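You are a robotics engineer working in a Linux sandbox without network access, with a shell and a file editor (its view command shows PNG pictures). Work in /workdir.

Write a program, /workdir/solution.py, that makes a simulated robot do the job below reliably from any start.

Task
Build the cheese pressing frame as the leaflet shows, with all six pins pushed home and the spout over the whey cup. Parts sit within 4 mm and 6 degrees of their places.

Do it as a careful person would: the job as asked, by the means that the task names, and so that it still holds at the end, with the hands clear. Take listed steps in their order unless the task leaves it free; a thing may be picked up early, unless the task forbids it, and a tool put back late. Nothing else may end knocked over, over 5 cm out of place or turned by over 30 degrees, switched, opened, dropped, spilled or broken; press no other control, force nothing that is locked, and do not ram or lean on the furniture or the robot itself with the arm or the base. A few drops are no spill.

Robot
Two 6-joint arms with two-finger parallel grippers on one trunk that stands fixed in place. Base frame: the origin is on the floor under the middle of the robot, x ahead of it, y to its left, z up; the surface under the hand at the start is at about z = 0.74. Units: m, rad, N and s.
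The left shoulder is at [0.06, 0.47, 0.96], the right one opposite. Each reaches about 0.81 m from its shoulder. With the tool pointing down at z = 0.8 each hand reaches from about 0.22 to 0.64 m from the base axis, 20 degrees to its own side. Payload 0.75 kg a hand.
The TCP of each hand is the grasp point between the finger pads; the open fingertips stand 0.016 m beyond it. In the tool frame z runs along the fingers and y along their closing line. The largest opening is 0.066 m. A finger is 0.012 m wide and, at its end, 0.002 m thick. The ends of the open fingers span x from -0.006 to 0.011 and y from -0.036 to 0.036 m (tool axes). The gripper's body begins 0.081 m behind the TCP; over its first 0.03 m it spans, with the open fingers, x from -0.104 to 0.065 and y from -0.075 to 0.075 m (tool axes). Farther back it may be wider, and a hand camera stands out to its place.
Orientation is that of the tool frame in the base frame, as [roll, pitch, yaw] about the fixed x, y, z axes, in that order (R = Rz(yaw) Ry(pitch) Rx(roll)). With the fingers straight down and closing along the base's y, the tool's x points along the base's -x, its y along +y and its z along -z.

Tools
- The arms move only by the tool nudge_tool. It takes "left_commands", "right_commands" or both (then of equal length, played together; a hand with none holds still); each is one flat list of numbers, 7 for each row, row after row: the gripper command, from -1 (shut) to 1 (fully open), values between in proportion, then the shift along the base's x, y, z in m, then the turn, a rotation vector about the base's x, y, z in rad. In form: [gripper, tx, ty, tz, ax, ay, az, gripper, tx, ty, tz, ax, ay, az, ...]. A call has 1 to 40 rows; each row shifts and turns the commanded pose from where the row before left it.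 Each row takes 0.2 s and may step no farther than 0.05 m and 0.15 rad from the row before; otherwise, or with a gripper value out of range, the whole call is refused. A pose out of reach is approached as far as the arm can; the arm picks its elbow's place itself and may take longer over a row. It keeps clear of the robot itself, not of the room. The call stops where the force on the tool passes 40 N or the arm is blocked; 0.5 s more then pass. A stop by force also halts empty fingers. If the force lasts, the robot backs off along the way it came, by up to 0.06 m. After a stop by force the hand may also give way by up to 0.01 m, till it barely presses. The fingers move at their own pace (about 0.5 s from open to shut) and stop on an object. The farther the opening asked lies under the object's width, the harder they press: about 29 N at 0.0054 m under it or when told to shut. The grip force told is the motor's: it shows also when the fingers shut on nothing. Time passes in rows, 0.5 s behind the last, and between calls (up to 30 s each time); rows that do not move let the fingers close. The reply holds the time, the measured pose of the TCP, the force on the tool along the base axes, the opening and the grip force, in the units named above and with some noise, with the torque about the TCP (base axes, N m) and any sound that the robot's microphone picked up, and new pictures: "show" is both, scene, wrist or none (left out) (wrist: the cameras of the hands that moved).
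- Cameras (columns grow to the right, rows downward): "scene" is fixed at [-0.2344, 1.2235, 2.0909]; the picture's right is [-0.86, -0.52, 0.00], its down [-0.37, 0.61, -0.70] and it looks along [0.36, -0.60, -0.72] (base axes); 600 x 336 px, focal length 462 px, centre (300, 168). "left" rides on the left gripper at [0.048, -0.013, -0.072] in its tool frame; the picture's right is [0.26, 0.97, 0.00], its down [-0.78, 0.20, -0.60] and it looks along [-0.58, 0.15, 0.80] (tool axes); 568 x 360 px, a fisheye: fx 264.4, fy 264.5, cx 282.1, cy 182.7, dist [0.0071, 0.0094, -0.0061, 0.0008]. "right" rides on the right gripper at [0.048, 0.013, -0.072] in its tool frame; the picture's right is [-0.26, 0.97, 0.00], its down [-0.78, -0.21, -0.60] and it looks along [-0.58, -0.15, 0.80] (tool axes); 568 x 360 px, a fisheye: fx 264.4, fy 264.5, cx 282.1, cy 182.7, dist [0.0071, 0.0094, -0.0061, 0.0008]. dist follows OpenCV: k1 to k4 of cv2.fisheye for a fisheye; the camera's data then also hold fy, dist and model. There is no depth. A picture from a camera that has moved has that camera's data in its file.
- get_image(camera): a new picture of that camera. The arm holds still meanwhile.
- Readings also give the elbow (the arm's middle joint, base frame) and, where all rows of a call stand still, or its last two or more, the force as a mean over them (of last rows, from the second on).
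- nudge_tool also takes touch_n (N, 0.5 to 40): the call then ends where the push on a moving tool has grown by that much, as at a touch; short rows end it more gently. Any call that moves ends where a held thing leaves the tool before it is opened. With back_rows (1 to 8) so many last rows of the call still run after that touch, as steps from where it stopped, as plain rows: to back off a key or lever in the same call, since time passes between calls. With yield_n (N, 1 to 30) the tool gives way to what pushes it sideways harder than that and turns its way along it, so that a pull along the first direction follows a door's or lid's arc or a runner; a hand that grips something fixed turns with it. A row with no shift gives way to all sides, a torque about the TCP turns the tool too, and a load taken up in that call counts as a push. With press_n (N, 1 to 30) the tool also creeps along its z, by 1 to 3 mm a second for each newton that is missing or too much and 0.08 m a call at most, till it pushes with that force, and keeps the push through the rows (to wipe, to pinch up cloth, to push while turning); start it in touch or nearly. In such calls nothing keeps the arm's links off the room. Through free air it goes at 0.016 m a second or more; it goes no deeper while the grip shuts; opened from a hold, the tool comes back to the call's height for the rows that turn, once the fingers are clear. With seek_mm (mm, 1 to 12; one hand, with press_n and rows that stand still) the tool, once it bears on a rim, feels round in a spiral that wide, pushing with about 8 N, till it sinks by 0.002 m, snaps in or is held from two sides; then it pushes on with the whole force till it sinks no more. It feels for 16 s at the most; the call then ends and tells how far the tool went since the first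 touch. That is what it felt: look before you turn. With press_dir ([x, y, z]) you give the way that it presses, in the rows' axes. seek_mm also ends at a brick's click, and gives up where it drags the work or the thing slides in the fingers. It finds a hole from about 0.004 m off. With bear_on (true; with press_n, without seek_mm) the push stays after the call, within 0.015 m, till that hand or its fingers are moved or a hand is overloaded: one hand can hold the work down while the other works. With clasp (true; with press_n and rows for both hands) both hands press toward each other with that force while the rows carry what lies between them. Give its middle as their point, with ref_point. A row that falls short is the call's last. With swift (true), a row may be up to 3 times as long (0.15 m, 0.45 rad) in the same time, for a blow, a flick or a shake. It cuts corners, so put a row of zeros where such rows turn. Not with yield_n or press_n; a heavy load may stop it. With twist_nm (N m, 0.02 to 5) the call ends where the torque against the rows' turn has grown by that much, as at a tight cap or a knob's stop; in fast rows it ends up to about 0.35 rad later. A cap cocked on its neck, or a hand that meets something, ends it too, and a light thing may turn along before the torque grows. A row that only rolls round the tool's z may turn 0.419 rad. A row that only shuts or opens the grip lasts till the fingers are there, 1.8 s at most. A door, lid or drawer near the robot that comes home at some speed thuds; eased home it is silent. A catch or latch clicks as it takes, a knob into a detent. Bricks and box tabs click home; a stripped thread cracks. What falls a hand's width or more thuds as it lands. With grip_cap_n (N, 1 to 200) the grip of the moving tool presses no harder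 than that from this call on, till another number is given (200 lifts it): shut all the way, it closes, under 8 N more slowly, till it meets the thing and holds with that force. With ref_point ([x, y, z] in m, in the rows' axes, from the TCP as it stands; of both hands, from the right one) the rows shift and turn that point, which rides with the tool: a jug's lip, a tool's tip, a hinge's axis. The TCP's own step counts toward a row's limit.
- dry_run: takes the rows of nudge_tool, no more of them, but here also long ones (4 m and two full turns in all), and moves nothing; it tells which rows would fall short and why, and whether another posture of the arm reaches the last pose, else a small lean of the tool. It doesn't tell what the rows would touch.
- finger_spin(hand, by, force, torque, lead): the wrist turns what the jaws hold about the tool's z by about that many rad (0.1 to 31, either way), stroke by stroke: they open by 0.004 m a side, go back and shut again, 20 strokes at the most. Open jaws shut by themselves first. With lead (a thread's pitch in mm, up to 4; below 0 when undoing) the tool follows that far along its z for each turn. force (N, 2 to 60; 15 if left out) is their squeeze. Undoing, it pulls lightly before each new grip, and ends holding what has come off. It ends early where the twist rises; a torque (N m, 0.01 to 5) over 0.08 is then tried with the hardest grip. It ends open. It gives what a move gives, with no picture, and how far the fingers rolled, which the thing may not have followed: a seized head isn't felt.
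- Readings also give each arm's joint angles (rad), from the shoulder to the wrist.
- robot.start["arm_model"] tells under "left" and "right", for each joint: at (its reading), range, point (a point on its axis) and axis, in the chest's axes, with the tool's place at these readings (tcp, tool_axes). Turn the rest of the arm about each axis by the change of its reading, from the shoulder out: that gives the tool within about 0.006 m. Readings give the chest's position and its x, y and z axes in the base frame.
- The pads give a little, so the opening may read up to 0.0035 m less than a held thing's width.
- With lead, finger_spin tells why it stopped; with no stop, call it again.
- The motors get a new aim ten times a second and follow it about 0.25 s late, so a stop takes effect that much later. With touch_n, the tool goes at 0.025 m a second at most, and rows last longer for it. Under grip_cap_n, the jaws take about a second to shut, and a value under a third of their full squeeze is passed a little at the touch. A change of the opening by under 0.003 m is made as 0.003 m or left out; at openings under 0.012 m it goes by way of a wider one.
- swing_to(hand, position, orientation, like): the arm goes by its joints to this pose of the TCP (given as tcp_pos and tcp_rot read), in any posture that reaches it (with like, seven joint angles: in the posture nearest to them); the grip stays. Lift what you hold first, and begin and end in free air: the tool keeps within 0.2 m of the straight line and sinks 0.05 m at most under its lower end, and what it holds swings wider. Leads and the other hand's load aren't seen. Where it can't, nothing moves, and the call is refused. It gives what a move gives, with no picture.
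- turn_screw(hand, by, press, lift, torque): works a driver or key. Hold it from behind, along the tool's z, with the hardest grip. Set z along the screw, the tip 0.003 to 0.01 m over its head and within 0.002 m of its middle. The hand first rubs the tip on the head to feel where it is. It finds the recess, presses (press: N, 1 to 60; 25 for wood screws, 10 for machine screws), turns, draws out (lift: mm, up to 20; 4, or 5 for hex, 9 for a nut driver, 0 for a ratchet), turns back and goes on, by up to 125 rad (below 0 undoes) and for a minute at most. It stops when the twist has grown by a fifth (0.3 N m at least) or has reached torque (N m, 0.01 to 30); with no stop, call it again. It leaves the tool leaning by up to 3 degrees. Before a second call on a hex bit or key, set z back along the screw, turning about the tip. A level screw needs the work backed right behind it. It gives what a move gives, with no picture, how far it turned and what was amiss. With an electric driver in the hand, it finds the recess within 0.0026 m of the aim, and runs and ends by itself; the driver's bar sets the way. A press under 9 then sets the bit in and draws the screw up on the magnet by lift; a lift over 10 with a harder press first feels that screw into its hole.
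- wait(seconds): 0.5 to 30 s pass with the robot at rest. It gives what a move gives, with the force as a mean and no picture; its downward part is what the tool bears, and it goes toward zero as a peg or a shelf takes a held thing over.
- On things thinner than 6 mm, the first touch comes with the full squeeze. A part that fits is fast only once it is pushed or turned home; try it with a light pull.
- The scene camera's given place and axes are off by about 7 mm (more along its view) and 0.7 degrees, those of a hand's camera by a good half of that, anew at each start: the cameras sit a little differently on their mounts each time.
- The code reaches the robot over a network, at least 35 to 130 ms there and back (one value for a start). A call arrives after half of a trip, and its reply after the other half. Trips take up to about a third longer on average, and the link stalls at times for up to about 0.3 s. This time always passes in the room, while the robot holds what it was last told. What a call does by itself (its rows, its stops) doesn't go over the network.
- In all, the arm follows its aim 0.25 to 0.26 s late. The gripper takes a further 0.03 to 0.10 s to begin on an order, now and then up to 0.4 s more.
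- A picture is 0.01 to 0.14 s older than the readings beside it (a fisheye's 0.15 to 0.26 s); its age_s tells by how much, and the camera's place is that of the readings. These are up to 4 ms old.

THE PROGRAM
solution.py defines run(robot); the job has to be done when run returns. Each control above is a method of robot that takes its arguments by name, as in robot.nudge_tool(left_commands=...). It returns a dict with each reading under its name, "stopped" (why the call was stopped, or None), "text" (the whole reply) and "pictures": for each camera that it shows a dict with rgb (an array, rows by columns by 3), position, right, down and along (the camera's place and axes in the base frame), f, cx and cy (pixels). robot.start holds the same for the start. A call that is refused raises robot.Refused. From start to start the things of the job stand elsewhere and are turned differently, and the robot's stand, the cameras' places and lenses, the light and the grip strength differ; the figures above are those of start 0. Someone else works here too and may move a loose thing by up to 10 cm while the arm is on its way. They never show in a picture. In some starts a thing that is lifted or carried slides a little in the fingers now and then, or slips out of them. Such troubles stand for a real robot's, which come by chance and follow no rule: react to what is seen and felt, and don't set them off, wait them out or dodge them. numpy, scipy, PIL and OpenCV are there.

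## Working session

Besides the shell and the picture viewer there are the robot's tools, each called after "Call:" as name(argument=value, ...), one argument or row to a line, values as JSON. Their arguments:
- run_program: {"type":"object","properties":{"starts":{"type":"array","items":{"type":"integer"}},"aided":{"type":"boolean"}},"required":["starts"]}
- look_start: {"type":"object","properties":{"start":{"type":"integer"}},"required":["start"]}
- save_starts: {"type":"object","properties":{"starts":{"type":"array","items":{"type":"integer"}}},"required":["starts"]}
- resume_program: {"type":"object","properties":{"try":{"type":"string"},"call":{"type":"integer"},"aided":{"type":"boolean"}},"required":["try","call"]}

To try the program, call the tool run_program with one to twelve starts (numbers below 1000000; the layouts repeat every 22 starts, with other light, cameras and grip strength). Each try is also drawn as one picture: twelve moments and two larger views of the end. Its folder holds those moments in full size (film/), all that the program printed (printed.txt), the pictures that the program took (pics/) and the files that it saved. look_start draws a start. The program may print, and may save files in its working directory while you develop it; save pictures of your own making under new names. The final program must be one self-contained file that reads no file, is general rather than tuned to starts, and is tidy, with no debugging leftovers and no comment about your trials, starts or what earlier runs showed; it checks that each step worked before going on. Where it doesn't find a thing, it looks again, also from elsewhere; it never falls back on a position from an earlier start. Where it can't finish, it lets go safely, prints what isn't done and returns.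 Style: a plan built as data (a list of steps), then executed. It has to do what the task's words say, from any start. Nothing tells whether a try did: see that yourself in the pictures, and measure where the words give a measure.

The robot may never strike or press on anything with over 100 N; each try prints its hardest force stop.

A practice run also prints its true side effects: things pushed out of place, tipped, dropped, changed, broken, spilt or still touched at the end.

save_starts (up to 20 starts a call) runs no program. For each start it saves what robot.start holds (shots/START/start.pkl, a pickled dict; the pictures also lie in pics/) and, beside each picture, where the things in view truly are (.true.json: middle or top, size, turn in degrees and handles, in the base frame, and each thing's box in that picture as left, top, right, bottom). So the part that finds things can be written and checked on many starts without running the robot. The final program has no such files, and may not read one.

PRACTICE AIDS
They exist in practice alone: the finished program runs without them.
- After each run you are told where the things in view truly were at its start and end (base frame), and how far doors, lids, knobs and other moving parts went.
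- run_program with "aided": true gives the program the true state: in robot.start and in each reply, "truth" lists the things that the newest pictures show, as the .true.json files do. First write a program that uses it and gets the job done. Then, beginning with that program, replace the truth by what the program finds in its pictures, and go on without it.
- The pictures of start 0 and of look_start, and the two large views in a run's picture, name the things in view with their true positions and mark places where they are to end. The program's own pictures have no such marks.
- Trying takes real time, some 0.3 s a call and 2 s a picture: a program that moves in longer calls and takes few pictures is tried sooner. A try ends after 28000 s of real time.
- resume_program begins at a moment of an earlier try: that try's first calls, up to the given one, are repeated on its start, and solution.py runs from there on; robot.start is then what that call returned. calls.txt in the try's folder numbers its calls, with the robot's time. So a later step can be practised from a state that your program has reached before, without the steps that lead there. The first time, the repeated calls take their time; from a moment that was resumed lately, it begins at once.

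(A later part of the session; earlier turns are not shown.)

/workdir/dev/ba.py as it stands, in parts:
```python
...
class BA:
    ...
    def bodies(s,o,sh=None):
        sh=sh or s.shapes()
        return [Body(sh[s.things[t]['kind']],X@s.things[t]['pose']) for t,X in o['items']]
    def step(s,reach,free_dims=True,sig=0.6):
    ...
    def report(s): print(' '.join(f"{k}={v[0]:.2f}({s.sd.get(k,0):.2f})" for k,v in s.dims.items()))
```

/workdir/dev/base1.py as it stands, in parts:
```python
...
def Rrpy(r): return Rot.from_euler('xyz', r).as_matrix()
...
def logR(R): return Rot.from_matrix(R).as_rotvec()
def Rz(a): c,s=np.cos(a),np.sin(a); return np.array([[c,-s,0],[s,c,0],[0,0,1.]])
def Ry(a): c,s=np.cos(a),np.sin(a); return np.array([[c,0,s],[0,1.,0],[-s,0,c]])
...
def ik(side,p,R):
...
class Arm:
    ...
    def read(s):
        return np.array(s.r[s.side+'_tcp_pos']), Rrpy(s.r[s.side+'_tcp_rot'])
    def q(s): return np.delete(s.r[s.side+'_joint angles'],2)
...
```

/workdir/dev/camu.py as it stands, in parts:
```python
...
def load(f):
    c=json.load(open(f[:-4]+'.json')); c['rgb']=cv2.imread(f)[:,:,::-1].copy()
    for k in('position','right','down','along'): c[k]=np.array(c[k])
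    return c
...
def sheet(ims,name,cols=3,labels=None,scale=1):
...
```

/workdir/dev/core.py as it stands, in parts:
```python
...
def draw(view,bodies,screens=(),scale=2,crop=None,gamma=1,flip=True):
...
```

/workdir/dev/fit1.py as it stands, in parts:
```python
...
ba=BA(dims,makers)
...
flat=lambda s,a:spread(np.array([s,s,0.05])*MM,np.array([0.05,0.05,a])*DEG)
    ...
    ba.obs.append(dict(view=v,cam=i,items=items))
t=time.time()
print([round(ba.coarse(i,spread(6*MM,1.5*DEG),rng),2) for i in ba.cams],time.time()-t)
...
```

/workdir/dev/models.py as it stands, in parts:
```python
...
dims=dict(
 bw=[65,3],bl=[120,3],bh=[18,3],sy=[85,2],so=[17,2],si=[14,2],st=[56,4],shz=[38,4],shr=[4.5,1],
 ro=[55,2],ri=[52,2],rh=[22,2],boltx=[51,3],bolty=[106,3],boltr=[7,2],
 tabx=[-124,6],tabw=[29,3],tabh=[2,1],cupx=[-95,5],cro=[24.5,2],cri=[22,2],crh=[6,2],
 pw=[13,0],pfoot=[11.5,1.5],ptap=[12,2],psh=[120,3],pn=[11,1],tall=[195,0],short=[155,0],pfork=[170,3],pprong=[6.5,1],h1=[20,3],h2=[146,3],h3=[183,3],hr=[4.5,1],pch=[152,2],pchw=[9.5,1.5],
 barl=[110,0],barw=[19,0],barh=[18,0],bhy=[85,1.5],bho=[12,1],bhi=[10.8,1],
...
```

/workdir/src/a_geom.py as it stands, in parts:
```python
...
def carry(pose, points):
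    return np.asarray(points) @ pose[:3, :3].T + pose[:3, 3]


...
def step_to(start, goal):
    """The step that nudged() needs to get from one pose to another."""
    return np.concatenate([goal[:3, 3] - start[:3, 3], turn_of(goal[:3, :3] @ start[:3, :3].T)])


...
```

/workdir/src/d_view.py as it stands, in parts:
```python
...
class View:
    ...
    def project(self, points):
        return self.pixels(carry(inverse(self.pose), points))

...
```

```bash
cd /workdir; cat dev/ana1.py; cat > dev/t.py <<'E'
exec(open('/workdir/dev/base1.py').read())
import glob
def chain(side,q):
    s=1 if side=='right' else -1
    p=np.array([0.06,-0.47*s,0.96]); R=np.eye(3); O=[];A=[]
    O.append(p);A.append(s*R[:,2]); R=R@Rz(s*q[0]); O.append(p);A.append(R[:,1]); R=R@Ry(q[1]); p=p+R@[0.06,0,0.3]
    O.append(p);A.append(R[:,1]); R=R@Ry(q[2]); p=p+R@[0,0,0.3]; O.append(p);A.append(s*R[:,2]); R=R@Rz(s*q[3]);O.append(p);A.append(R[:,1]);R=R@Ry(q[4]);O.append(p);A.append(s*R[:,2]);R=R@Rz(s*q[5])
    return p+R[:,2]*0.1997,R,np.array(O),np.array(A)
def grav(side,q):
    t,R,O,A=chain(side,q)
    ms=[(1,0.8,O[1]+(O[2]-O[1])*0.7),(3,0.85,O[2]+(O[3]-O[2])*0.55),(5,0.9,O[3]+R[:,2]*0.085),(5,0.15,O[3]+R@[-0.05,0,0.09])]
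    tau=np.zeros(6)
    for k,m,c in ms:
        for j in range(k+1): tau[j]+=A[j]@np.cross(c-O[j],[0,0,-9.81*m])
    return tau
for f in ['runs/005_start17/log.pkl','runs/006_start0/log.pkl','runs/006_start1/log.pkl']:
  L=pickle.load(open('/workdir/'+f,'rb'))
  for side in('left','right'):
    M=[e for e in L if e['kind']=='move' and e['side']==side]
    if not M: continue
    C=[];Q=[];T=[]
    for e in M:
        qr=np.delete(e['r'][side+'_joint angles'],2); near=lambda S:min(S,key=lambda s:np.abs(s-qr).max()) if S else qr*np.nan
        C.append(near(ik(side,e['p'],e['R']))); Q.append(near(ik(side,np.array(e['r'][side+'_tcp_pos']),Rrpy(e['r'][side+'_tcp_rot'])))); T.append(grav(side,qr))
    C,Q,T=map(np.array,(C,Q,T)); E=(Q-C)*1e3; dQ=np.diff(Q,axis=0,prepend=Q[:1])*1e3
    print(f,side,len(M),'q read - ik',np.round(np.nanmean([np.delete(e['r'][side+'_joint angles'],2) for e in M]-Q,0)*1e3,1))
    for j in range(6):
        ok=(np.abs(dQ[:,j])>2)&(np.abs(E).max(1)<60); s=np.sign(dQ[ok,j]); F=np.c_[np.ones(ok.sum()),s,T[ok,j],s*np.abs(T[ok,j])]
        x=np.linalg.solve(F.T@F+np.eye(4)*1e-2,F.T@E[ok,j]); print(' q',j+1,ok.sum(),'const,sign,tau,sign|tau|',np.round(x,1),'res',np.round((E[ok,j]-F@x).std(),1),'tau range',np.round([T[:,j].min(),T[:,j].max()],1))
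E
python dev/t.py; grep -n "def run" -A40 runs/006_start0/solution.py 2>/dev/null | head -60; ls runs/006_start0
```

```text
import sys;sys.path.insert(0,'dev')
from base1 import *
L=pickle.load(open(sys.argv[1],'rb'))
pq=None
for i,e in enumerate(L):
    if e['kind']!='move' or e['side']!='left':continue
    s=e['side'];r=e['r'];q=np.delete(r[s+'_joint angles'],2)
    qc=min(ik(s,e['p'],e['R']),key=lambda a:np.abs(a-q).sum())
    p=np.array(r[s+'_tcp_pos']);R=Rrpy(r[s+'_tcp_rot'])
    qm=min(ik(s,p,R),key=lambda a:np.abs(a-q).sum())
    if pq is None: pq=qm;p0=e['p']
    f=lambda v,n=4:' '.join(f'{1000*x:{n}.0f}' for x in v)
    if i<6 or i>148 or i%2==0: print(i,f(e['p']-p0),'|',' '.join(f'{1000*x:5.1f}' for x in p-e['p']),'|',f(qm-pq),'|',f(qm-qc,3))
runs/005_start17/log.pkl left 37 q read - ik [ 0.1  1.7 -2.7  0.3  1.5 -0.9]
 q 1 21 const,sign,tau,sign|tau| [-3.3 -2.2  0.   0. ] res 5.7 tau range [0. 0.]
 q 2 29 const,sign,tau,sign|tau| [-8.2 -3.1  1.  -0.9] res 11.0 tau range [ 2.2 11.7]
 q 3 29 const,sign,tau,sign|tau| [ -6.3  54.7   0.5 -16.5] res 12.7 tau range [2.5 4.5]
 q 4 26 const,sign,tau,sign|tau| [ 16.3  -9.1 -52.1   8.8] res 14.5 tau range [-0.3  0.4]
 q 5 29 const,sign,tau,sign|tau| [ 13.3  -0.8  -7.4 -31.8] res 17.0 tau range [-0.3  0.4]
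 q 6 26 const,sign,tau,sign|tau| [ -9.9  -1.3 -21.6   8.7] res 15.8 tau range [-0.  0.]
runs/005_start17/log.pkl right 31 q read - ik [ 0.1  1.6 -2.2 -0.2  1.1 -0.6]
 q 1 23 const,sign,tau,sign|tau| [-1.6  1.   0.   0. ] res 4.6 tau range [0. 0.]
 q 2 28 const,sign,tau,sign|tau| [-20.5  -1.3   2.6  -1. ] res 10.8 tau range [ 0.9 11.2]
 q 3 29 const,sign,tau,sign|tau| [ -2.1 -15.    3.1   2.6] res 9.2 tau range [2.8 4.5]
 q 4 26 const,sign,tau,sign|tau| [  5.2  -2.1 -43.5  -8. ] res 10.6 tau range [-0.3  0.4]
 q 5 29 const,sign,tau,sign|tau| [  0.5   0.6 -11.6 -36.4] res 10.7 tau range [-0.3  0.3]
 q 6 29 const,sign,tau,sign|tau| [ -4.8   3.5 -28.   -6.8] res 9.6 tau range [-0.  0.]
runs/006_start0/log.pkl left 168 q read - ik [-0.1  1.3 -1.9  1.7  0.5 -2.4]
 q 1 79 const,sign,tau,sign|tau| [-2.6 -1.   0.   0. ] res 3.8 tau range [0. 0.]
 q 2 64 const,sign,tau,sign|tau| [  2.4 -18.3  -1.3   0.9] res 1.6 tau range [4.7 7.4]
 q 3 97 const,sign,tau,sign|tau| [ 63.8  68.4 -12.9 -19.5] res 2.3 tau range [3.8 4.1]
 q 4 91 const,sign,tau,sign|tau| [  9.   17.7 -34.6 -58.8] res 4.2 tau range [-0.1  0.3]
 q 5 102 const,sign,tau,sign|tau| [   7.8   11.3 -199.7 -170.9] res 5.9 tau range [0.  0.1]
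 q 6 112 const,sign,tau,sign|tau| [ -4.6  -1.3 -25.9  29.5] res 5.6 tau range [-0.  0.]
runs/006_start0/log.pkl right 1 q read - ik [-1.8  1.  -1.4  0.5 -0.  -2.9]
 q 1 0 const,sign,tau,sign|tau| [0. 0. 0. 0.] res nan tau range [0. 0.]
 q 2 0 const,sign,tau,sign|tau| [0. 0. 0. 0.] res nan tau range [3.3 3.3]
 q 3 0 const,sign,tau,sign|tau| [0. 0. 0. 0.] res nan tau range [4.4 4.4]
 q 4 0 const,sign,tau,sign|tau| [0. 0. 0. 0.] res nan tau range [0. 0.]
 q 5 0 const,sign,tau,sign|tau| [0. 0. 0. 0.] res nan tau range [0.1 0.1]
 q 6 0 const,sign,tau,sign|tau| [0. 0. 0. 0.] res nan tau range [0. 0.]
runs/006_start1/log.pkl left 168 q read - ik [-0.2  1.4 -1.8  1.7  0.5 -2.5]
 q 1 78 const,sign,tau,sign|tau| [-2.4 -1.4  0.   0. ] res 3.5 tau range [0. 0.]
 q 2 55 const,sign,tau,sign|tau| [  8.7 -23.1  -2.9   1.7] res 2.0 tau range [4.7 7.4]
 q 3 96 const,sign,tau,sign|tau| [103.5 110.1 -23.3 -30.1] res 3.1 tau range [3.8 4.2]
 q 4 92 const,sign,tau,sign|tau| [ 12.6  16.8 -31.2 -57.7] res 4.0 tau range [-0.1  0.3]
 q 5 107 const,sign,tau,sign|tau| [  12.3   14.8 -217.4 -202. ] res 6.5 tau range [0.  0.1]
 q 6 120 const,sign,tau,sign|tau| [-14.1  -1.6  -9.2  12.3] res 5.1 tau range [-0.  0.]
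runs/006_start1/log.pkl right 1 q read - ik [ 0.8  1.1 -0.8  0.5 -0.3 -0.1]
 q 1 0 const,sign,tau,sign|tau| [0. 0. 0. 0.] res nan tau range [0. 0.]
 q 2 0 const,sign,tau,sign|tau| [0. 0. 0. 0.] res nan tau range [3.3 3.3]
 q 3 0 const,sign,tau,sign|tau| [0. 0. 0. 0.] res nan tau range [4.5 4.5]
 q 4 0 const,sign,tau,sign|tau| [0. 0. 0. 0.] res nan tau range [0. 0.]
 q 5 0 const,sign,tau,sign|tau| [0. 0. 0. 0.] res nan tau range [0.1 0.1]
 q 6 0 const,sign,tau,sign|tau| [0. 0. 0. 0.] res nan tau range [-0. -0.]
70:def run(robot):
71-    L=Arm(robot,'left'); R=Arm(robot,'right')
72-    R.go([0.3,-0.42,1.0],DOWN,verbose=False)
73-    P=np.array([0.38,0.16,0.88]); R0=Ry(-30*D)@DOWN
74-    L.go(P,R0,hold=2,verbose=False)
75-    for i in range(4): L.go(verbose=False)
76-    for ax in range(3):
77-        e=np.eye(3)[ax]
78-        for d in [1]*8+[-1]*16+[1]*8: L.go(L.p+e*d*0.002,verbose=False)
79-    for ax in range(3):
80-        e=np.eye(3)[ax]
81-        for d in [1]*4+[-1]*8+[1]*4: L.go(R=Rv(e*d*0.01)@L.R,verbose=False)
82-    for i in range(3):
83-        L.go([0.35,0.4,0.95],Rz(-1)@DOWN,hold=2,verbose=False);L.go(verbose=False)
84-        L.go(P,R0,hold=2,verbose=False);L.go(verbose=False)
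85-    for i in range(3):
86-        L.go([0.35,0.4,0.95],Rz(-1)@DOWN,verbose=False,step=0.05,rstep=0.15)
87-        L.go(P,R0,verbose=False,step=0.05,rstep=0.15)
88-    L.go(verbose=False)
89-    save()
calls.txt
film
film.png
log.pkl
pics
printed.txt
solution.py
numpy/_core/_methods.py:222: RuntimeWarning: Degrees of freedom <= 0 for slice
  ret = _var(a, axis=axis, dtype=dtype, out=out, ddof=ddof,
numpy/_core/_methods.py:180: RuntimeWarning: invalid value encountered in divide
  arrmean = um.true_divide(arrmean, div, out=arrmean,
numpy/_core/_methods.py:214: RuntimeWarning: invalid value encountered in scalar divide
  ret = ret.dtype.type(ret / rcount)
```

```bash
cd /workdir; python - <<'E' 2>/dev/null
s=open('dev/t.py').read()
s=s[:s.index("for f in [")]
open('dev/kin0.py','w').write(s)
exec(s)
for f in ['runs/005_start17/log.pkl','runs/006_start0/log.pkl']:
  L=pickle.load(open('/workdir/'+f,'rb'))
  for side in('left','right'):
    M=[e for e in L if e['kind']=='move' and e['side']==side]
    if len(M)<5: continue
    F=[];Y=[];pq=None;sg=np.zeros(6)
    for e in M:
        qr=np.delete(e['r'][side+'_joint angles'],2); near=lambda S:min(S,key=lambda s:np.abs(s-qr).max()) if S else qr*np.nan
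        c=near(ik(side,e['p'],e['R'])); q=near(ik(side,np.array(e['r'][side+'_tcp_pos']),Rrpy(e['r'][side+'_tcp_rot'])))
        t,R,O,A=chain(side,qr); J=np.vstack([np.cross(A,t-O).T,A.T]); Ji=np.linalg.inv(J); tau=grav(side,qr)
        if pq is not None and np.isfinite(c-q).all():
            d=q-pq; sg=np.where(np.abs(d)>0.001,np.sign(d),0)
            for j in range(6):
                if sg[j]: F.append(np.r_[Ji[j,:3],Ji[j,3:]@R,np.eye(6)[j]*sg[j],np.eye(6)[j]*tau[j],np.eye(6)[j],j]); Y.append((q-c)[j]*1e3)
        pq=q
    F=np.array(F);Y=np.array(Y);jj=F[:,-1];F=F[:,:-1]
    for cols in (12,18,24):
        G=F[:,:cols]; x=np.linalg.solve(G.T@G+np.eye(cols)*1e-2,G.T@Y); r=Y-G@x
        print(f[5:8],side,'res',np.round([r[jj==j].std() for j in range(6)],1),np.round(x,1).reshape(-1,6).tolist())
E
```

```text
005 left res [16.6 19.1 31.1 26.9 30.5 55.5] [[2.1, -1.4, 5.9, 20.1, -1.6, -11.5], [-5.1, -9.0, -3.6, -4.9, -1.3, -19.7]]
005 left res [16.7 20.9 31.  26.3 29.1 55.5] [[1.9, -1.1, 7.8, 20.6, -1.6, -12.8], [-5.2, -8.0, -2.7, -4.7, 1.0, -19.7], [0.0, 1.8, 0.8, -43.9, 36.6, -79.9]]
005 left res [16.9 19.7 30.7 26.5 28.4 55.6] [[2.7, -0.6, 9.6, 20.2, -3.7, -7.3], [-3.8, -5.2, -2.4, -4.5, 0.2, -20.2], [0.0, -1.8, 4.5, -42.6, 35.6, -76.3], [6.3, 34.1, -11.6, 1.5, -1.3, 7.3]]
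005 right res [ 2.3 10.7  5.9  3.9  6.3  4. ] [[0.1, 0.9, 2.7, -6.3, -13.0, -3.0], [-0.3, -10.5, -8.5, -2.2, -2.6, -0.9]]
005 right res [2.2 9.3 4.8 2.7 4.1 3.3] [[0.4, 0.4, 6.1, -6.0, -17.5, -2.2], [-1.0, -9.5, -7.4, -1.4, -4.2, -2.6], [0.0, 2.2, 1.3, 12.4, -3.8, 1.7]]
005 right res [2.3 8.9 4.5 2.6 3.7 3.4] [[-0.1, 0.6, 7.3, -5.6, -18.5, -1.8], [-1.4, -8.8, -6.8, -1.8, -4.1, -2.9], [0.0, 0.8, 4.8, 10.8, -6.0, 2.1], [-2.0, 14.7, -13.7, 2.4, -1.9, -1.8]]
006 left res [2.2 4.3 2.7 5.5 4.9 4.3] [[-1.1, 1.2, 1.3, 8.3, -2.5, 5.8], [-1.7, -10.1, -6.0, -0.4, -1.9, -1.8]]
006 left res [2.  4.5 3.1 4.  3.6 4.2] [[3.4, -2.6, 7.4, 15.5, -18.0, 4.5], [-1.8, -10.0, -5.7, -1.2, -2.7, -2.1], [0.0, 0.6, 5.1, 27.8, -38.3, 2.7]]
006 left res [1.5 4.3 2.6 3.9 3.6 4.2] [[-5.2, -1.3, 4.7, 18.2, -5.8, 6.2], [-2.1, -10.3, -5.9, -1.4, -2.8, -2.0], [0.0, 0.1, 9.0, -21.4, -11.0, 2.0], [-11.2, 15.2, -39.3, 7.2, 2.7, -6.2]]
```

```bash
cd /workdir; sed -i 's/if i<6 or i>148 or i%2==0/if 1<i<40 or 70<i<104 or i>148/' dev/ana1.py; python dev/ana1.py runs/006_start0/log.pkl
```

```text
2    0    0    0 |   0.6   1.5   4.9 |    0    0    0   -1   -0    1 |  -5 -17   9   1  -8  -9
3    0    0    0 |   0.5   1.6   4.8 |    0    0    1   -1   -1    1 |  -5 -17   9   1  -8  -8
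4    0    0    0 |   0.5   1.7   4.6 |    1    1    0   -2    1    2 |  -4 -16   9  -0  -6  -7
5    0    0    0 |   0.6   1.5   4.4 |    1    2   -0   -2    0    2 |  -4 -15   8  -0  -7  -8
6    2    0    0 |  -1.5   1.7   3.2 |    0    4    0   -1   -1    2 |  -1 -16  14  -1  -7  -2
7    4    0    0 |  -2.2   3.4   1.6 |   -4    8    0   -1   -1   -6 |  -1 -15  18  -3  -6  -4
8    6    0    0 |  -3.5   3.4   1.2 |   -6   10   -1   -1   -2   -7 |   2 -17  22  -5  -7   1
9    8    0    0 |  -3.1   3.0   2.1 |  -11   12   -8    3   -3  -17 |   1 -18  20  -2  -7  -3
10   10    0    0 |  -3.2   3.6   1.4 |  -15   16  -11    3   -3  -20 |   1 -17  22  -5  -7  -1
11   12    0    0 |  -3.1   3.5   1.5 |  -20   19  -17    5   -3  -26 |   0 -17  21  -4  -7  -1
12   14    0    0 |  -3.5   4.0   1.3 |  -24   21  -19    8   -5  -32 |  -0 -18  24  -3  -8  -1
13   16    0    0 |  -3.7   2.8   1.4 |  -26   26  -27    9   -5  -36 |   2 -17  21  -4  -7   1
14   14    0    0 |  -1.7   2.6   1.4 |  -26   26  -27    9   -6  -36 |  -2 -13  16  -2  -9  -5
15   12    0    0 |   0.2   2.4   1.4 |  -25   26  -28    9   -5  -36 |  -5 -10  11  -0  -9 -11
16   10    0    0 |   0.5   1.6   0.9 |  -21   26  -26    9   -5  -28 |  -5  -7   7   1  -9  -9
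17    8    0    0 |   0.3   0.2   0.3 |  -15   26  -24    7   -5  -20 |  -3  -4   5   1  -9  -7
18    6    0    0 |  -0.5   1.6  -2.1 |  -11   26  -14    5   -5  -16 |  -4  -1   9   1 -10  -8
19    4    0    0 |   0.4   1.8  -2.8 |   -9   25  -10    2   -7  -11 |  -6   1   8   0 -12  -9
20    2    0    0 |   0.6   1.0  -3.5 |   -4   26  -10    3   -3   -7 |  -5   6   3   3 -10 -12
21    0    0    0 |  -0.2   2.0  -4.3 |   -0   21    1    0   -6    1 |  -5   4   9   2 -13  -9
22   -2    0    0 |  -0.4   1.8  -4.8 |    5   19    6   -3   -6    9 |  -5   5   9   1 -14  -7
23   -4    0    0 |  -0.4   1.2  -4.3 |   10   16    9   -5   -3   15 |  -3   5   7   0 -12  -6
24   -6    0    0 |  -0.1   1.3  -4.0 |   14   13   13   -6   -2   19 |  -4   5   7   1 -12  -8
25   -8    0    0 |   0.1   0.6  -4.4 |   19   12   16   -8   -3   24 |  -4   7   5   1 -13  -9
26  -10    0    0 |   0.1   1.4  -4.6 |   23    9   21  -11    0   32 |  -4   7   6  -1 -11  -6
27  -12    0    0 |   0.0   1.8  -4.5 |   26    4   29  -12   -2   38 |  -5   5   9  -1 -14  -7
28  -14    0    0 |   0.3   1.2  -3.4 |   31    0   31  -14    1   42 |  -4   4   6  -1 -12  -8
29  -16    0    0 |   0.0   1.3  -3.3 |   36   -3   36  -12    3   45 |  -5   3   6   2 -11 -11
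30  -14    0    0 |  -2.1   1.4  -3.2 |   36   -4   36  -12    3   45 |  -0  -0  11   1 -10  -5
31  -12    0    0 |  -3.0   2.6  -2.9 |   33   -5   37  -16    3   45 |   2  -4  17  -4  -9   0
32  -10    0    0 |  -3.7   3.8  -2.6 |   28   -6   38  -15    1   38 |   1  -8  22  -5 -10  -0
33   -8    0    0 |  -3.2   4.2  -1.7 |   23   -5   33  -15    1   32 |   0 -10  23  -6  -9  -1
34   -6    0    0 |  -3.7   3.5  -0.2 |   21   -5   28  -13    2   29 |   2 -14  22  -7  -7   2
35   -4    0    0 |  -3.5   3.2   1.5 |   16   -5   22   -9    4   21 |   2 -17  20  -4  -5  -0
36   -2    0    0 |  -2.9   2.4   2.5 |   11   -3   14   -6    3   13 |   2 -17  17  -3  -5  -3
37    0    0    0 |  -3.0   3.2   2.8 |    6   -2   11   -4    3    7 |   1 -19  19  -3  -4  -3
38    0    2    0 |  -2.1   1.5   2.5 |    3   -2   13   -6   -3    9 |   1 -15  14  -3  -7   0
39    0    4    0 |  -1.1  -0.1   2.5 |    0   -2   13   -5   -6    8 |   1 -10   7  -1  -6  -1
71    0    0    4 |  -1.9   1.3  -5.7 |    5   15    0    3    2   -3 |  -0   5  13  -4 -15  -2
72    0    0    6 |  -2.2   1.9  -6.1 |    5   10    1    5    6   -7 |  -0   5  15  -5 -15   0
73    0    0    8 |  -2.4   3.0  -6.9 |    4    7    1    8   13  -10 |  -1   5  17  -7 -14   2
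74    0    0   10 |  -3.0   3.7  -7.4 |    4    2    1   14   17  -18 |  -1   4  20  -5 -14  -1
75    0    0   12 |  -3.2   3.5  -7.8 |    5   -0   -3   20   24  -25 |  -1   6  19  -2 -12  -3
76    0    0   14 |  -3.0   3.5  -7.8 |    4   -4   -5   25   29  -31 |  -1   6  18  -2 -12  -3
77    0    0   16 |  -3.1   3.5  -8.1 |    4   -7   -7   28   33  -36 |  -1   6  19  -3 -13  -2
78    0    0   14 |  -3.0   3.4  -5.8 |    4   -8   -6   29   31  -37 |  -1   1  17   2 -10  -9
79    0    0   12 |  -2.8   3.4  -3.7 |    5   -8   -7   24   33  -30 |  -0  -2  15   1  -3  -7
80    0    0   10 |  -1.9   2.0  -0.8 |    5   -9   -6   17   25  -23 |  -0  -6  13  -1  -6  -6
81    0    0    8 |  -1.6   1.5   1.5 |    5   -9   -7   17   22  -22 |  -1 -11  10   3  -5 -10
82    0    0    6 |  -0.7   0.6   3.5 |    4   -8   -6   12   15  -15 |  -1 -14   8   1  -7  -8
83    0    0    4 |  -0.4   0.1   5.1 |    5   -7   -4    5   10   -7 |  -0 -17   8  -2  -7  -6
84    0    0    2 |  -0.7   0.2   5.8 |    5   -5   -3    6    7   -6 |  -1 -19   7   3  -5 -10
85    0    0    0 |  -0.6   0.1   5.3 |    4   -0   -1    0    1    1 |  -1 -17   7   2  -6  -9
86    0    0   -2 |  -0.6   0.8   4.6 |    4    5    3   -6   -4    9 |  -1 -17   9  -0  -6  -7
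87    0    0   -4 |  -0.4   0.4   5.1 |    4    9    3   -9   -7   13 |  -1 -16   7   1  -4  -9
88    0    0   -6 |  -0.6   0.6   4.7 |    5   13    6  -15  -11   18 |  -1 -16   8  -0  -4  -8
89    0    0   -8 |  -0.5   0.3   5.0 |    5   17    9  -22  -18   27 |  -0 -17   9  -3  -6  -6
90    0    0  -10 |  -0.3  -0.2   5.7 |    5   20    8  -24  -22   32 |  -0 -17   7  -1  -5  -7
91    0    0  -12 |  -0.6   0.4   6.0 |    5   22   13  -29  -26   38 |  -0 -20  10  -1  -6  -7
92    0    0  -14 |  -0.7   0.6   5.1 |    4   27   15  -32  -33   43 |  -1 -18  10   0  -7  -8
93    0    0  -16 |  -0.5   0.5   5.7 |    4   31   17  -39  -37   50 |  -1 -19  10  -2  -7  -6
94    0    0  -14 |  -0.7   0.9   3.4 |    5   31   18  -40  -35   52 |  -0 -15  13  -8 -10   2
95    0    0  -12 |  -1.0   1.0   1.0 |    3   32   16  -30  -34   39 |  -2 -10  12  -2 -13  -5
96    0    0  -10 |  -1.6   1.6  -1.3 |    4   31   17  -30  -32   40 |  -1  -6  16  -6 -15   1
97    0    0   -8 |  -1.8   2.3  -3.4 |    3   31   16  -23  -27   30 |  -2  -2  16  -4 -15  -2
98    0    0   -6 |  -2.6   3.4  -5.8 |    4   31   16  -20  -21   26 |  -1   2  19  -6 -14  -0
99    0    0   -4 |  -3.1   4.2  -7.2 |    4   29   16  -16  -15   21 |  -1   4  20  -6 -13   0
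100    0    0   -2 |  -3.3   4.5  -7.5 |    4   25   16  -13  -11   17 |  -1   4  22  -7 -14   1
101    0    0    0 |  -3.0   4.0  -8.2 |    4   24   11   -6   -6    9 |  -1   7  19  -4 -13  -1
102    0    0    0 |  -2.7   4.8  -6.7 |    4   23    6   -4    6    3 |  -4   2  21  -1 -13  -4
103    0    0    0 |  -2.3   4.7  -5.0 |    7   24   -1   -4   20    2 |  -4  -1  19  -1 -10  -2
149    0    0    0 |  -1.6   3.9  -1.1 |    1    8    9   -1   -2   -3 |  -4  -9  17   0  -9 -12
150  -30  240   70 |  -3.5  -0.4  -1.5 | -723 -377  145  686  483 -2184 | -11  10  -5  24  24 -17
151  -30  240   70 |  -3.3  -0.4  -1.3 | -723 -376  144  686  484 -2184 | -11  10  -6  24  25 -17
152    0    0    0 |  -1.9   2.4   2.2 |    2   -1   12   -3   -9    2 |  -3 -18  20  -2 -16  -8
153    0    0    0 |  -1.8   2.3   2.3 |    3   -0   11   -5   -8    6 |  -2 -18  20  -3 -15  -4
154  -30  240   70 |  -3.1   0.0  -1.5 | -726 -375  144  689  484 -2186 | -14  11  -6  27  25 -19
155  -30  240   70 |  -3.0  -0.1  -1.3 | -725 -375  143  689  485 -2186 | -14  12  -7  27  26 -19
156    0    0    0 |  -2.6   2.6   2.0 |    6    0   12   -7   -3    8 |   0 -17  20  -5 -10  -2
157    0    0    0 |  -2.5   2.5   2.0 |    6    0   11   -7   -3    8 |   0 -17  20  -5 -10  -2
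158  -30  240   70 |  -3.7  -0.1  -0.9 | -722 -377  144  685  487 -2188 | -11   9  -6  23  28 -21
159  -30  240   70 |  -3.6  -0.1  -0.7 | -722 -377  143  685  488 -2188 | -11   9  -7  23  28 -21
160    0    0    0 |  -2.5   2.8   2.2 |    3   -2   14   -0   -8    3 |  -3 -20  22   1 -15  -7
161    0    0    0 |  -2.4   2.7   2.2 |    2   -2   13   -0   -8    2 |  -3 -19  21   1 -15  -7
162  -30  240   70 |  -3.6  -0.4  -1.3 | -724 -375  143  689  487 -2187 | -13  11  -7  27  28 -20
163    0    0    0 |  -4.2   2.7   2.3 |    7   -5   17   -2   -6   11 |   2 -22  25  -0 -13   1
164  -30  240   70 |  -3.5   0.2  -2.0 | -725 -379  149  687  478 -2184 | -14   8  -1  25  19 -17
165    0    0    0 |  -3.5   3.6   2.1 |    4   -5   17   -2   -7    8 |  -1 -22  26  -1 -14  -2
166  -30  240   70 |  -2.6   0.5  -2.6 | -728 -374  147  689  478 -2190 | -16  12  -3  27  18 -23
167    0    0    0 |  -2.8   2.8   2.2 |    4   -1   10    3   -1    0 |  -1 -18  19   4  -9 -10
168    0    0    0 |  -1.8   2.7   1.9 |    4    2    8   -3   -1    3 |  -2 -15  16  -1  -8  -7
```

```bash
cd /workdir/dev; python - <<'E'
s=open('fit1.py').read()
a=s.index("t=time.time()")
s=s[:a]+'''old=pickle.load(open('dev/fit2.pkl','rb'))
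for k in dims: dims[k][0]=old[0][k][0]; ba.d0[k]=dims[k][0]
for k in ('pw','tall','short','barl','barw','barh','plw','pll','kr','mr','mh','fr','gcr'): dims[k][1]=0.5; dims[k][0]-=0.03
for k in ('sy','bhy','lh2'): dims[k][0]=ba.d0[k]=85.; dims[k][1]=0
dims['shz'][0]=40; dims['shr'][0]=3.7; dims['shr'][1]=0; dims['diri'][0]=39;dims['cri'][0]=22; dims['tapl'][0]=7.2
for n in ba.things:
    ba.things[n]['pose']=old[2][n]['pose']
    if n not in('base','cup') and n[:3]!='pin': ba.things[n]['cov']=flat(.12,.3 if n in('tall','short','bar','plunger','lever','dish') else .01)
for i in ba.cams: ba.cams[i]['pose']=old[1][i]['pose']
for r in (2,2,1.5,1.5,1.5,1.2,1.2,1.2): print(round(ba.step(r),2),end=' ')
ba.report()
for n,tt in ba.things.items(): print(n,np.round(step_to(tt['prior'],tt['pose'])*[1e3,1e3,1e3,57,57,57],1))
pickle.dump((ba.dims,ba.cams,ba.things),open('dev/fit3.pkl','wb'))
def crop(i,n,off,w=110):
    o=ba.obs[i]; v=o['view']; v.pose=ba.cams[i]['pose']; u=v.project(carry(ba.things[n]['pose'],np.array(off)*MM)); B=ba.bodies(o)
    return [draw(v,b,B,scale=4,crop=(u[0]-w/2,u[1]-w/2,w,w)) for b in ([],B)]
sheet(crop(46,'pin1',(0,0,0),110)+crop(35,'dish',(-45,0,20))+crop(17,'short',(0,0,10))+crop(41,'peg',(0,0,40)),'v/a.png',4)
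'''
open('fit3.py','w').write(s)
E
python fit3.py; cd ..; python - <<'E' 2>/dev/null
exec(open('dev/kin0.py').read())
from scipy.optimize import least_squares
R=[e['r'] for f in ('runs/005_start17/log.pkl','runs/007_start3/log.pkl') for e in pickle.load(open(f,'rb')) if e['kind']=='move']
def res(x):
    o=[]
    for r in R:
        for side,s in(('left',-1),('right',1)):
            q=np.delete(r[side+'_joint angles'],2); p=np.array([x[0],-x[1]*s,x[2]]); M=Rz(s*q[0])@Ry(q[1]); p=p+M@[x[3],0,x[4]]; M=M@Ry(q[2]); p=p+M@[x[5],0,x[6]]; M=M@Rz(s*q[3])@Ry(q[4])@Rz(s*q[5]); p=p+M@x[7:10]
            o+=[p-r[side+'_tcp_pos'],logR(M@Rrpy(r[side+'_tcp_rot']).T)*0.2]
    return np.concatenate(o)
x0=np.array([.06,.47,.96,.06,.3,0,.3,0,0,.1997]); f=least_squares(res,x0); print(np.round(f.x,5),res(x0).std(),f.fun.std())
E
```

```text
left [-5.5608  1.6477  6.6558  0.1019  0.1102 -0.5215]
right [-0.976  -2.1988  0.782  -0.2899 -0.021   0.4028]
0.39 0.37 0.32 0.31 0.31 0.28 0.28 0.28 bw=64.16(0.02) bl=119.27(0.03) bh=18.55(0.04) sy=85.00(0.00) so=16.46(0.01) si=13.26(0.02) st=54.75(0.05) shz=40.08(0.10) shr=3.70(0.00) ro=54.08(0.02) ri=51.33(0.02) rh=23.97(0.05) boltx=49.98(0.03) bolty=104.93(0.03) boltr=7.81(0.02) tabx=-127.23(0.04) tabw=30.01(0.03) tabh=0.86(0.08) cupx=-96.72(0.06) cro=24.05(0.05) cri=22.61(0.06) crh=6.52(0.12) pw=12.89(0.01) pfoot=12.35(0.04) ptap=10.81(0.06) psh=114.54(0.07) pn=10.57(0.02) tall=194.24(0.16) short=154.54(0.15) pfork=168.11(0.12) pprong=6.13(0.08) h1=21.86(0.10) h2=141.83(0.13) h3=180.26(0.23) hr=3.67(0.05) pch=152.03(0.12) pchw=9.81(0.23) barl=109.55(0.05) barw=18.89(0.01) barh=17.31(0.04) bhy=85.00(0.00) bho=11.54(0.02) bhi=10.44(0.02) plw=9.33(0.02) pll=118.72(0.17) plf=92.56(0.12) plp=6.03(0.05) plh=103.65(0.26) plr=4.44(0.19) lev0=14.86(0.12) levt=5.39(0.02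) levh=20.51(0.03) leye=15.98(0.04) lbore=5.27(0.09) lh2=85.00(0.00) lhr=3.74(0.08) lhz=11.07(0.12) kr=7.89(0.03) kl=21.60(0.07) sr=2.87(0.02) tapl=6.00(2.00) tapr=0.17(0.11) dr=50.06(0.03) dri=46.44(0.03) dh=19.37(0.06) dfl=5.78(0.12) diro=41.16(0.04) diri=39.35(0.05) dirh=8.22(0.11) spw=7.70(0.08) spz0=26.85(0.16) spz1=26.67(0.23) spl=86.48(0.36) spx0=46.98(2.00) spd=3.64(0.15) mr=38.23(0.03) mri=34.33(0.04) mh=59.85(0.09) mch=41.92(0.13) fr=33.43(0.02) fh=7.11(0.05) fkr=15.67(0.03) gr=5.24(0.04) gcr=14.81(0.06) gc0=15.20(0.19) gc1=19.00(0.16) gsr=5.07(0.17) wb=6.22(0.04) cr=21.68(0.03) cin=18.31(0.04) ch=31.05(0.07)
base [-7.9  2.1  0.2 -0.   0.1 -1.1]
tall [ 0.1 -0.1 -0.1 -0.1 -0.2  0. ]
short [-0.3  0.6 -0.1 -0.  -0.1 -0.5]
plunger [-0.4  0.3 -0.1  0.  -0.  -0.2]
bar [ 0.7  0.   0.1  0.2 -0.   0. ]
lever [-0.4 -0.2  0.   0.  -0.1 -0.1]
dish [ 0.1 -0.   0.1 -0.   0.   1.1]
mould [ 0.4 -0.2  0.1 -0.1  0.  -0. ]
follower [ 0.1 -0.3  0.1  0.  -0.   0. ]
peg [ 0.1 -0.2 -0.  -0.   0.  -0. ]
large [ 0.   0.1 -0.3 -0.   0.  -0. ]
middling [-0.1 -0.3 -0.   0.  -0.  -0. ]
small [-0.2  0.2 -0.  -0.  -0.   0. ]
cup [-0.5 -4.3  0.1  0.   0.   0. ]
pin1 [ 0.1  0.8  0.5  0.7 -1.3 -0. ]
pin2 [-0.4  0.4  0.5 -0.2  1.1 -1.3]
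pin3 [-1.1  0.6  0.4 -1.3 -8.9 -1.5]
[ 0.06    0.47    0.9601  0.0595  0.2999 -0.      0.3    -0.0002  0.      0.1998] 0.0002994975073406795 0.0002578669561693768
```

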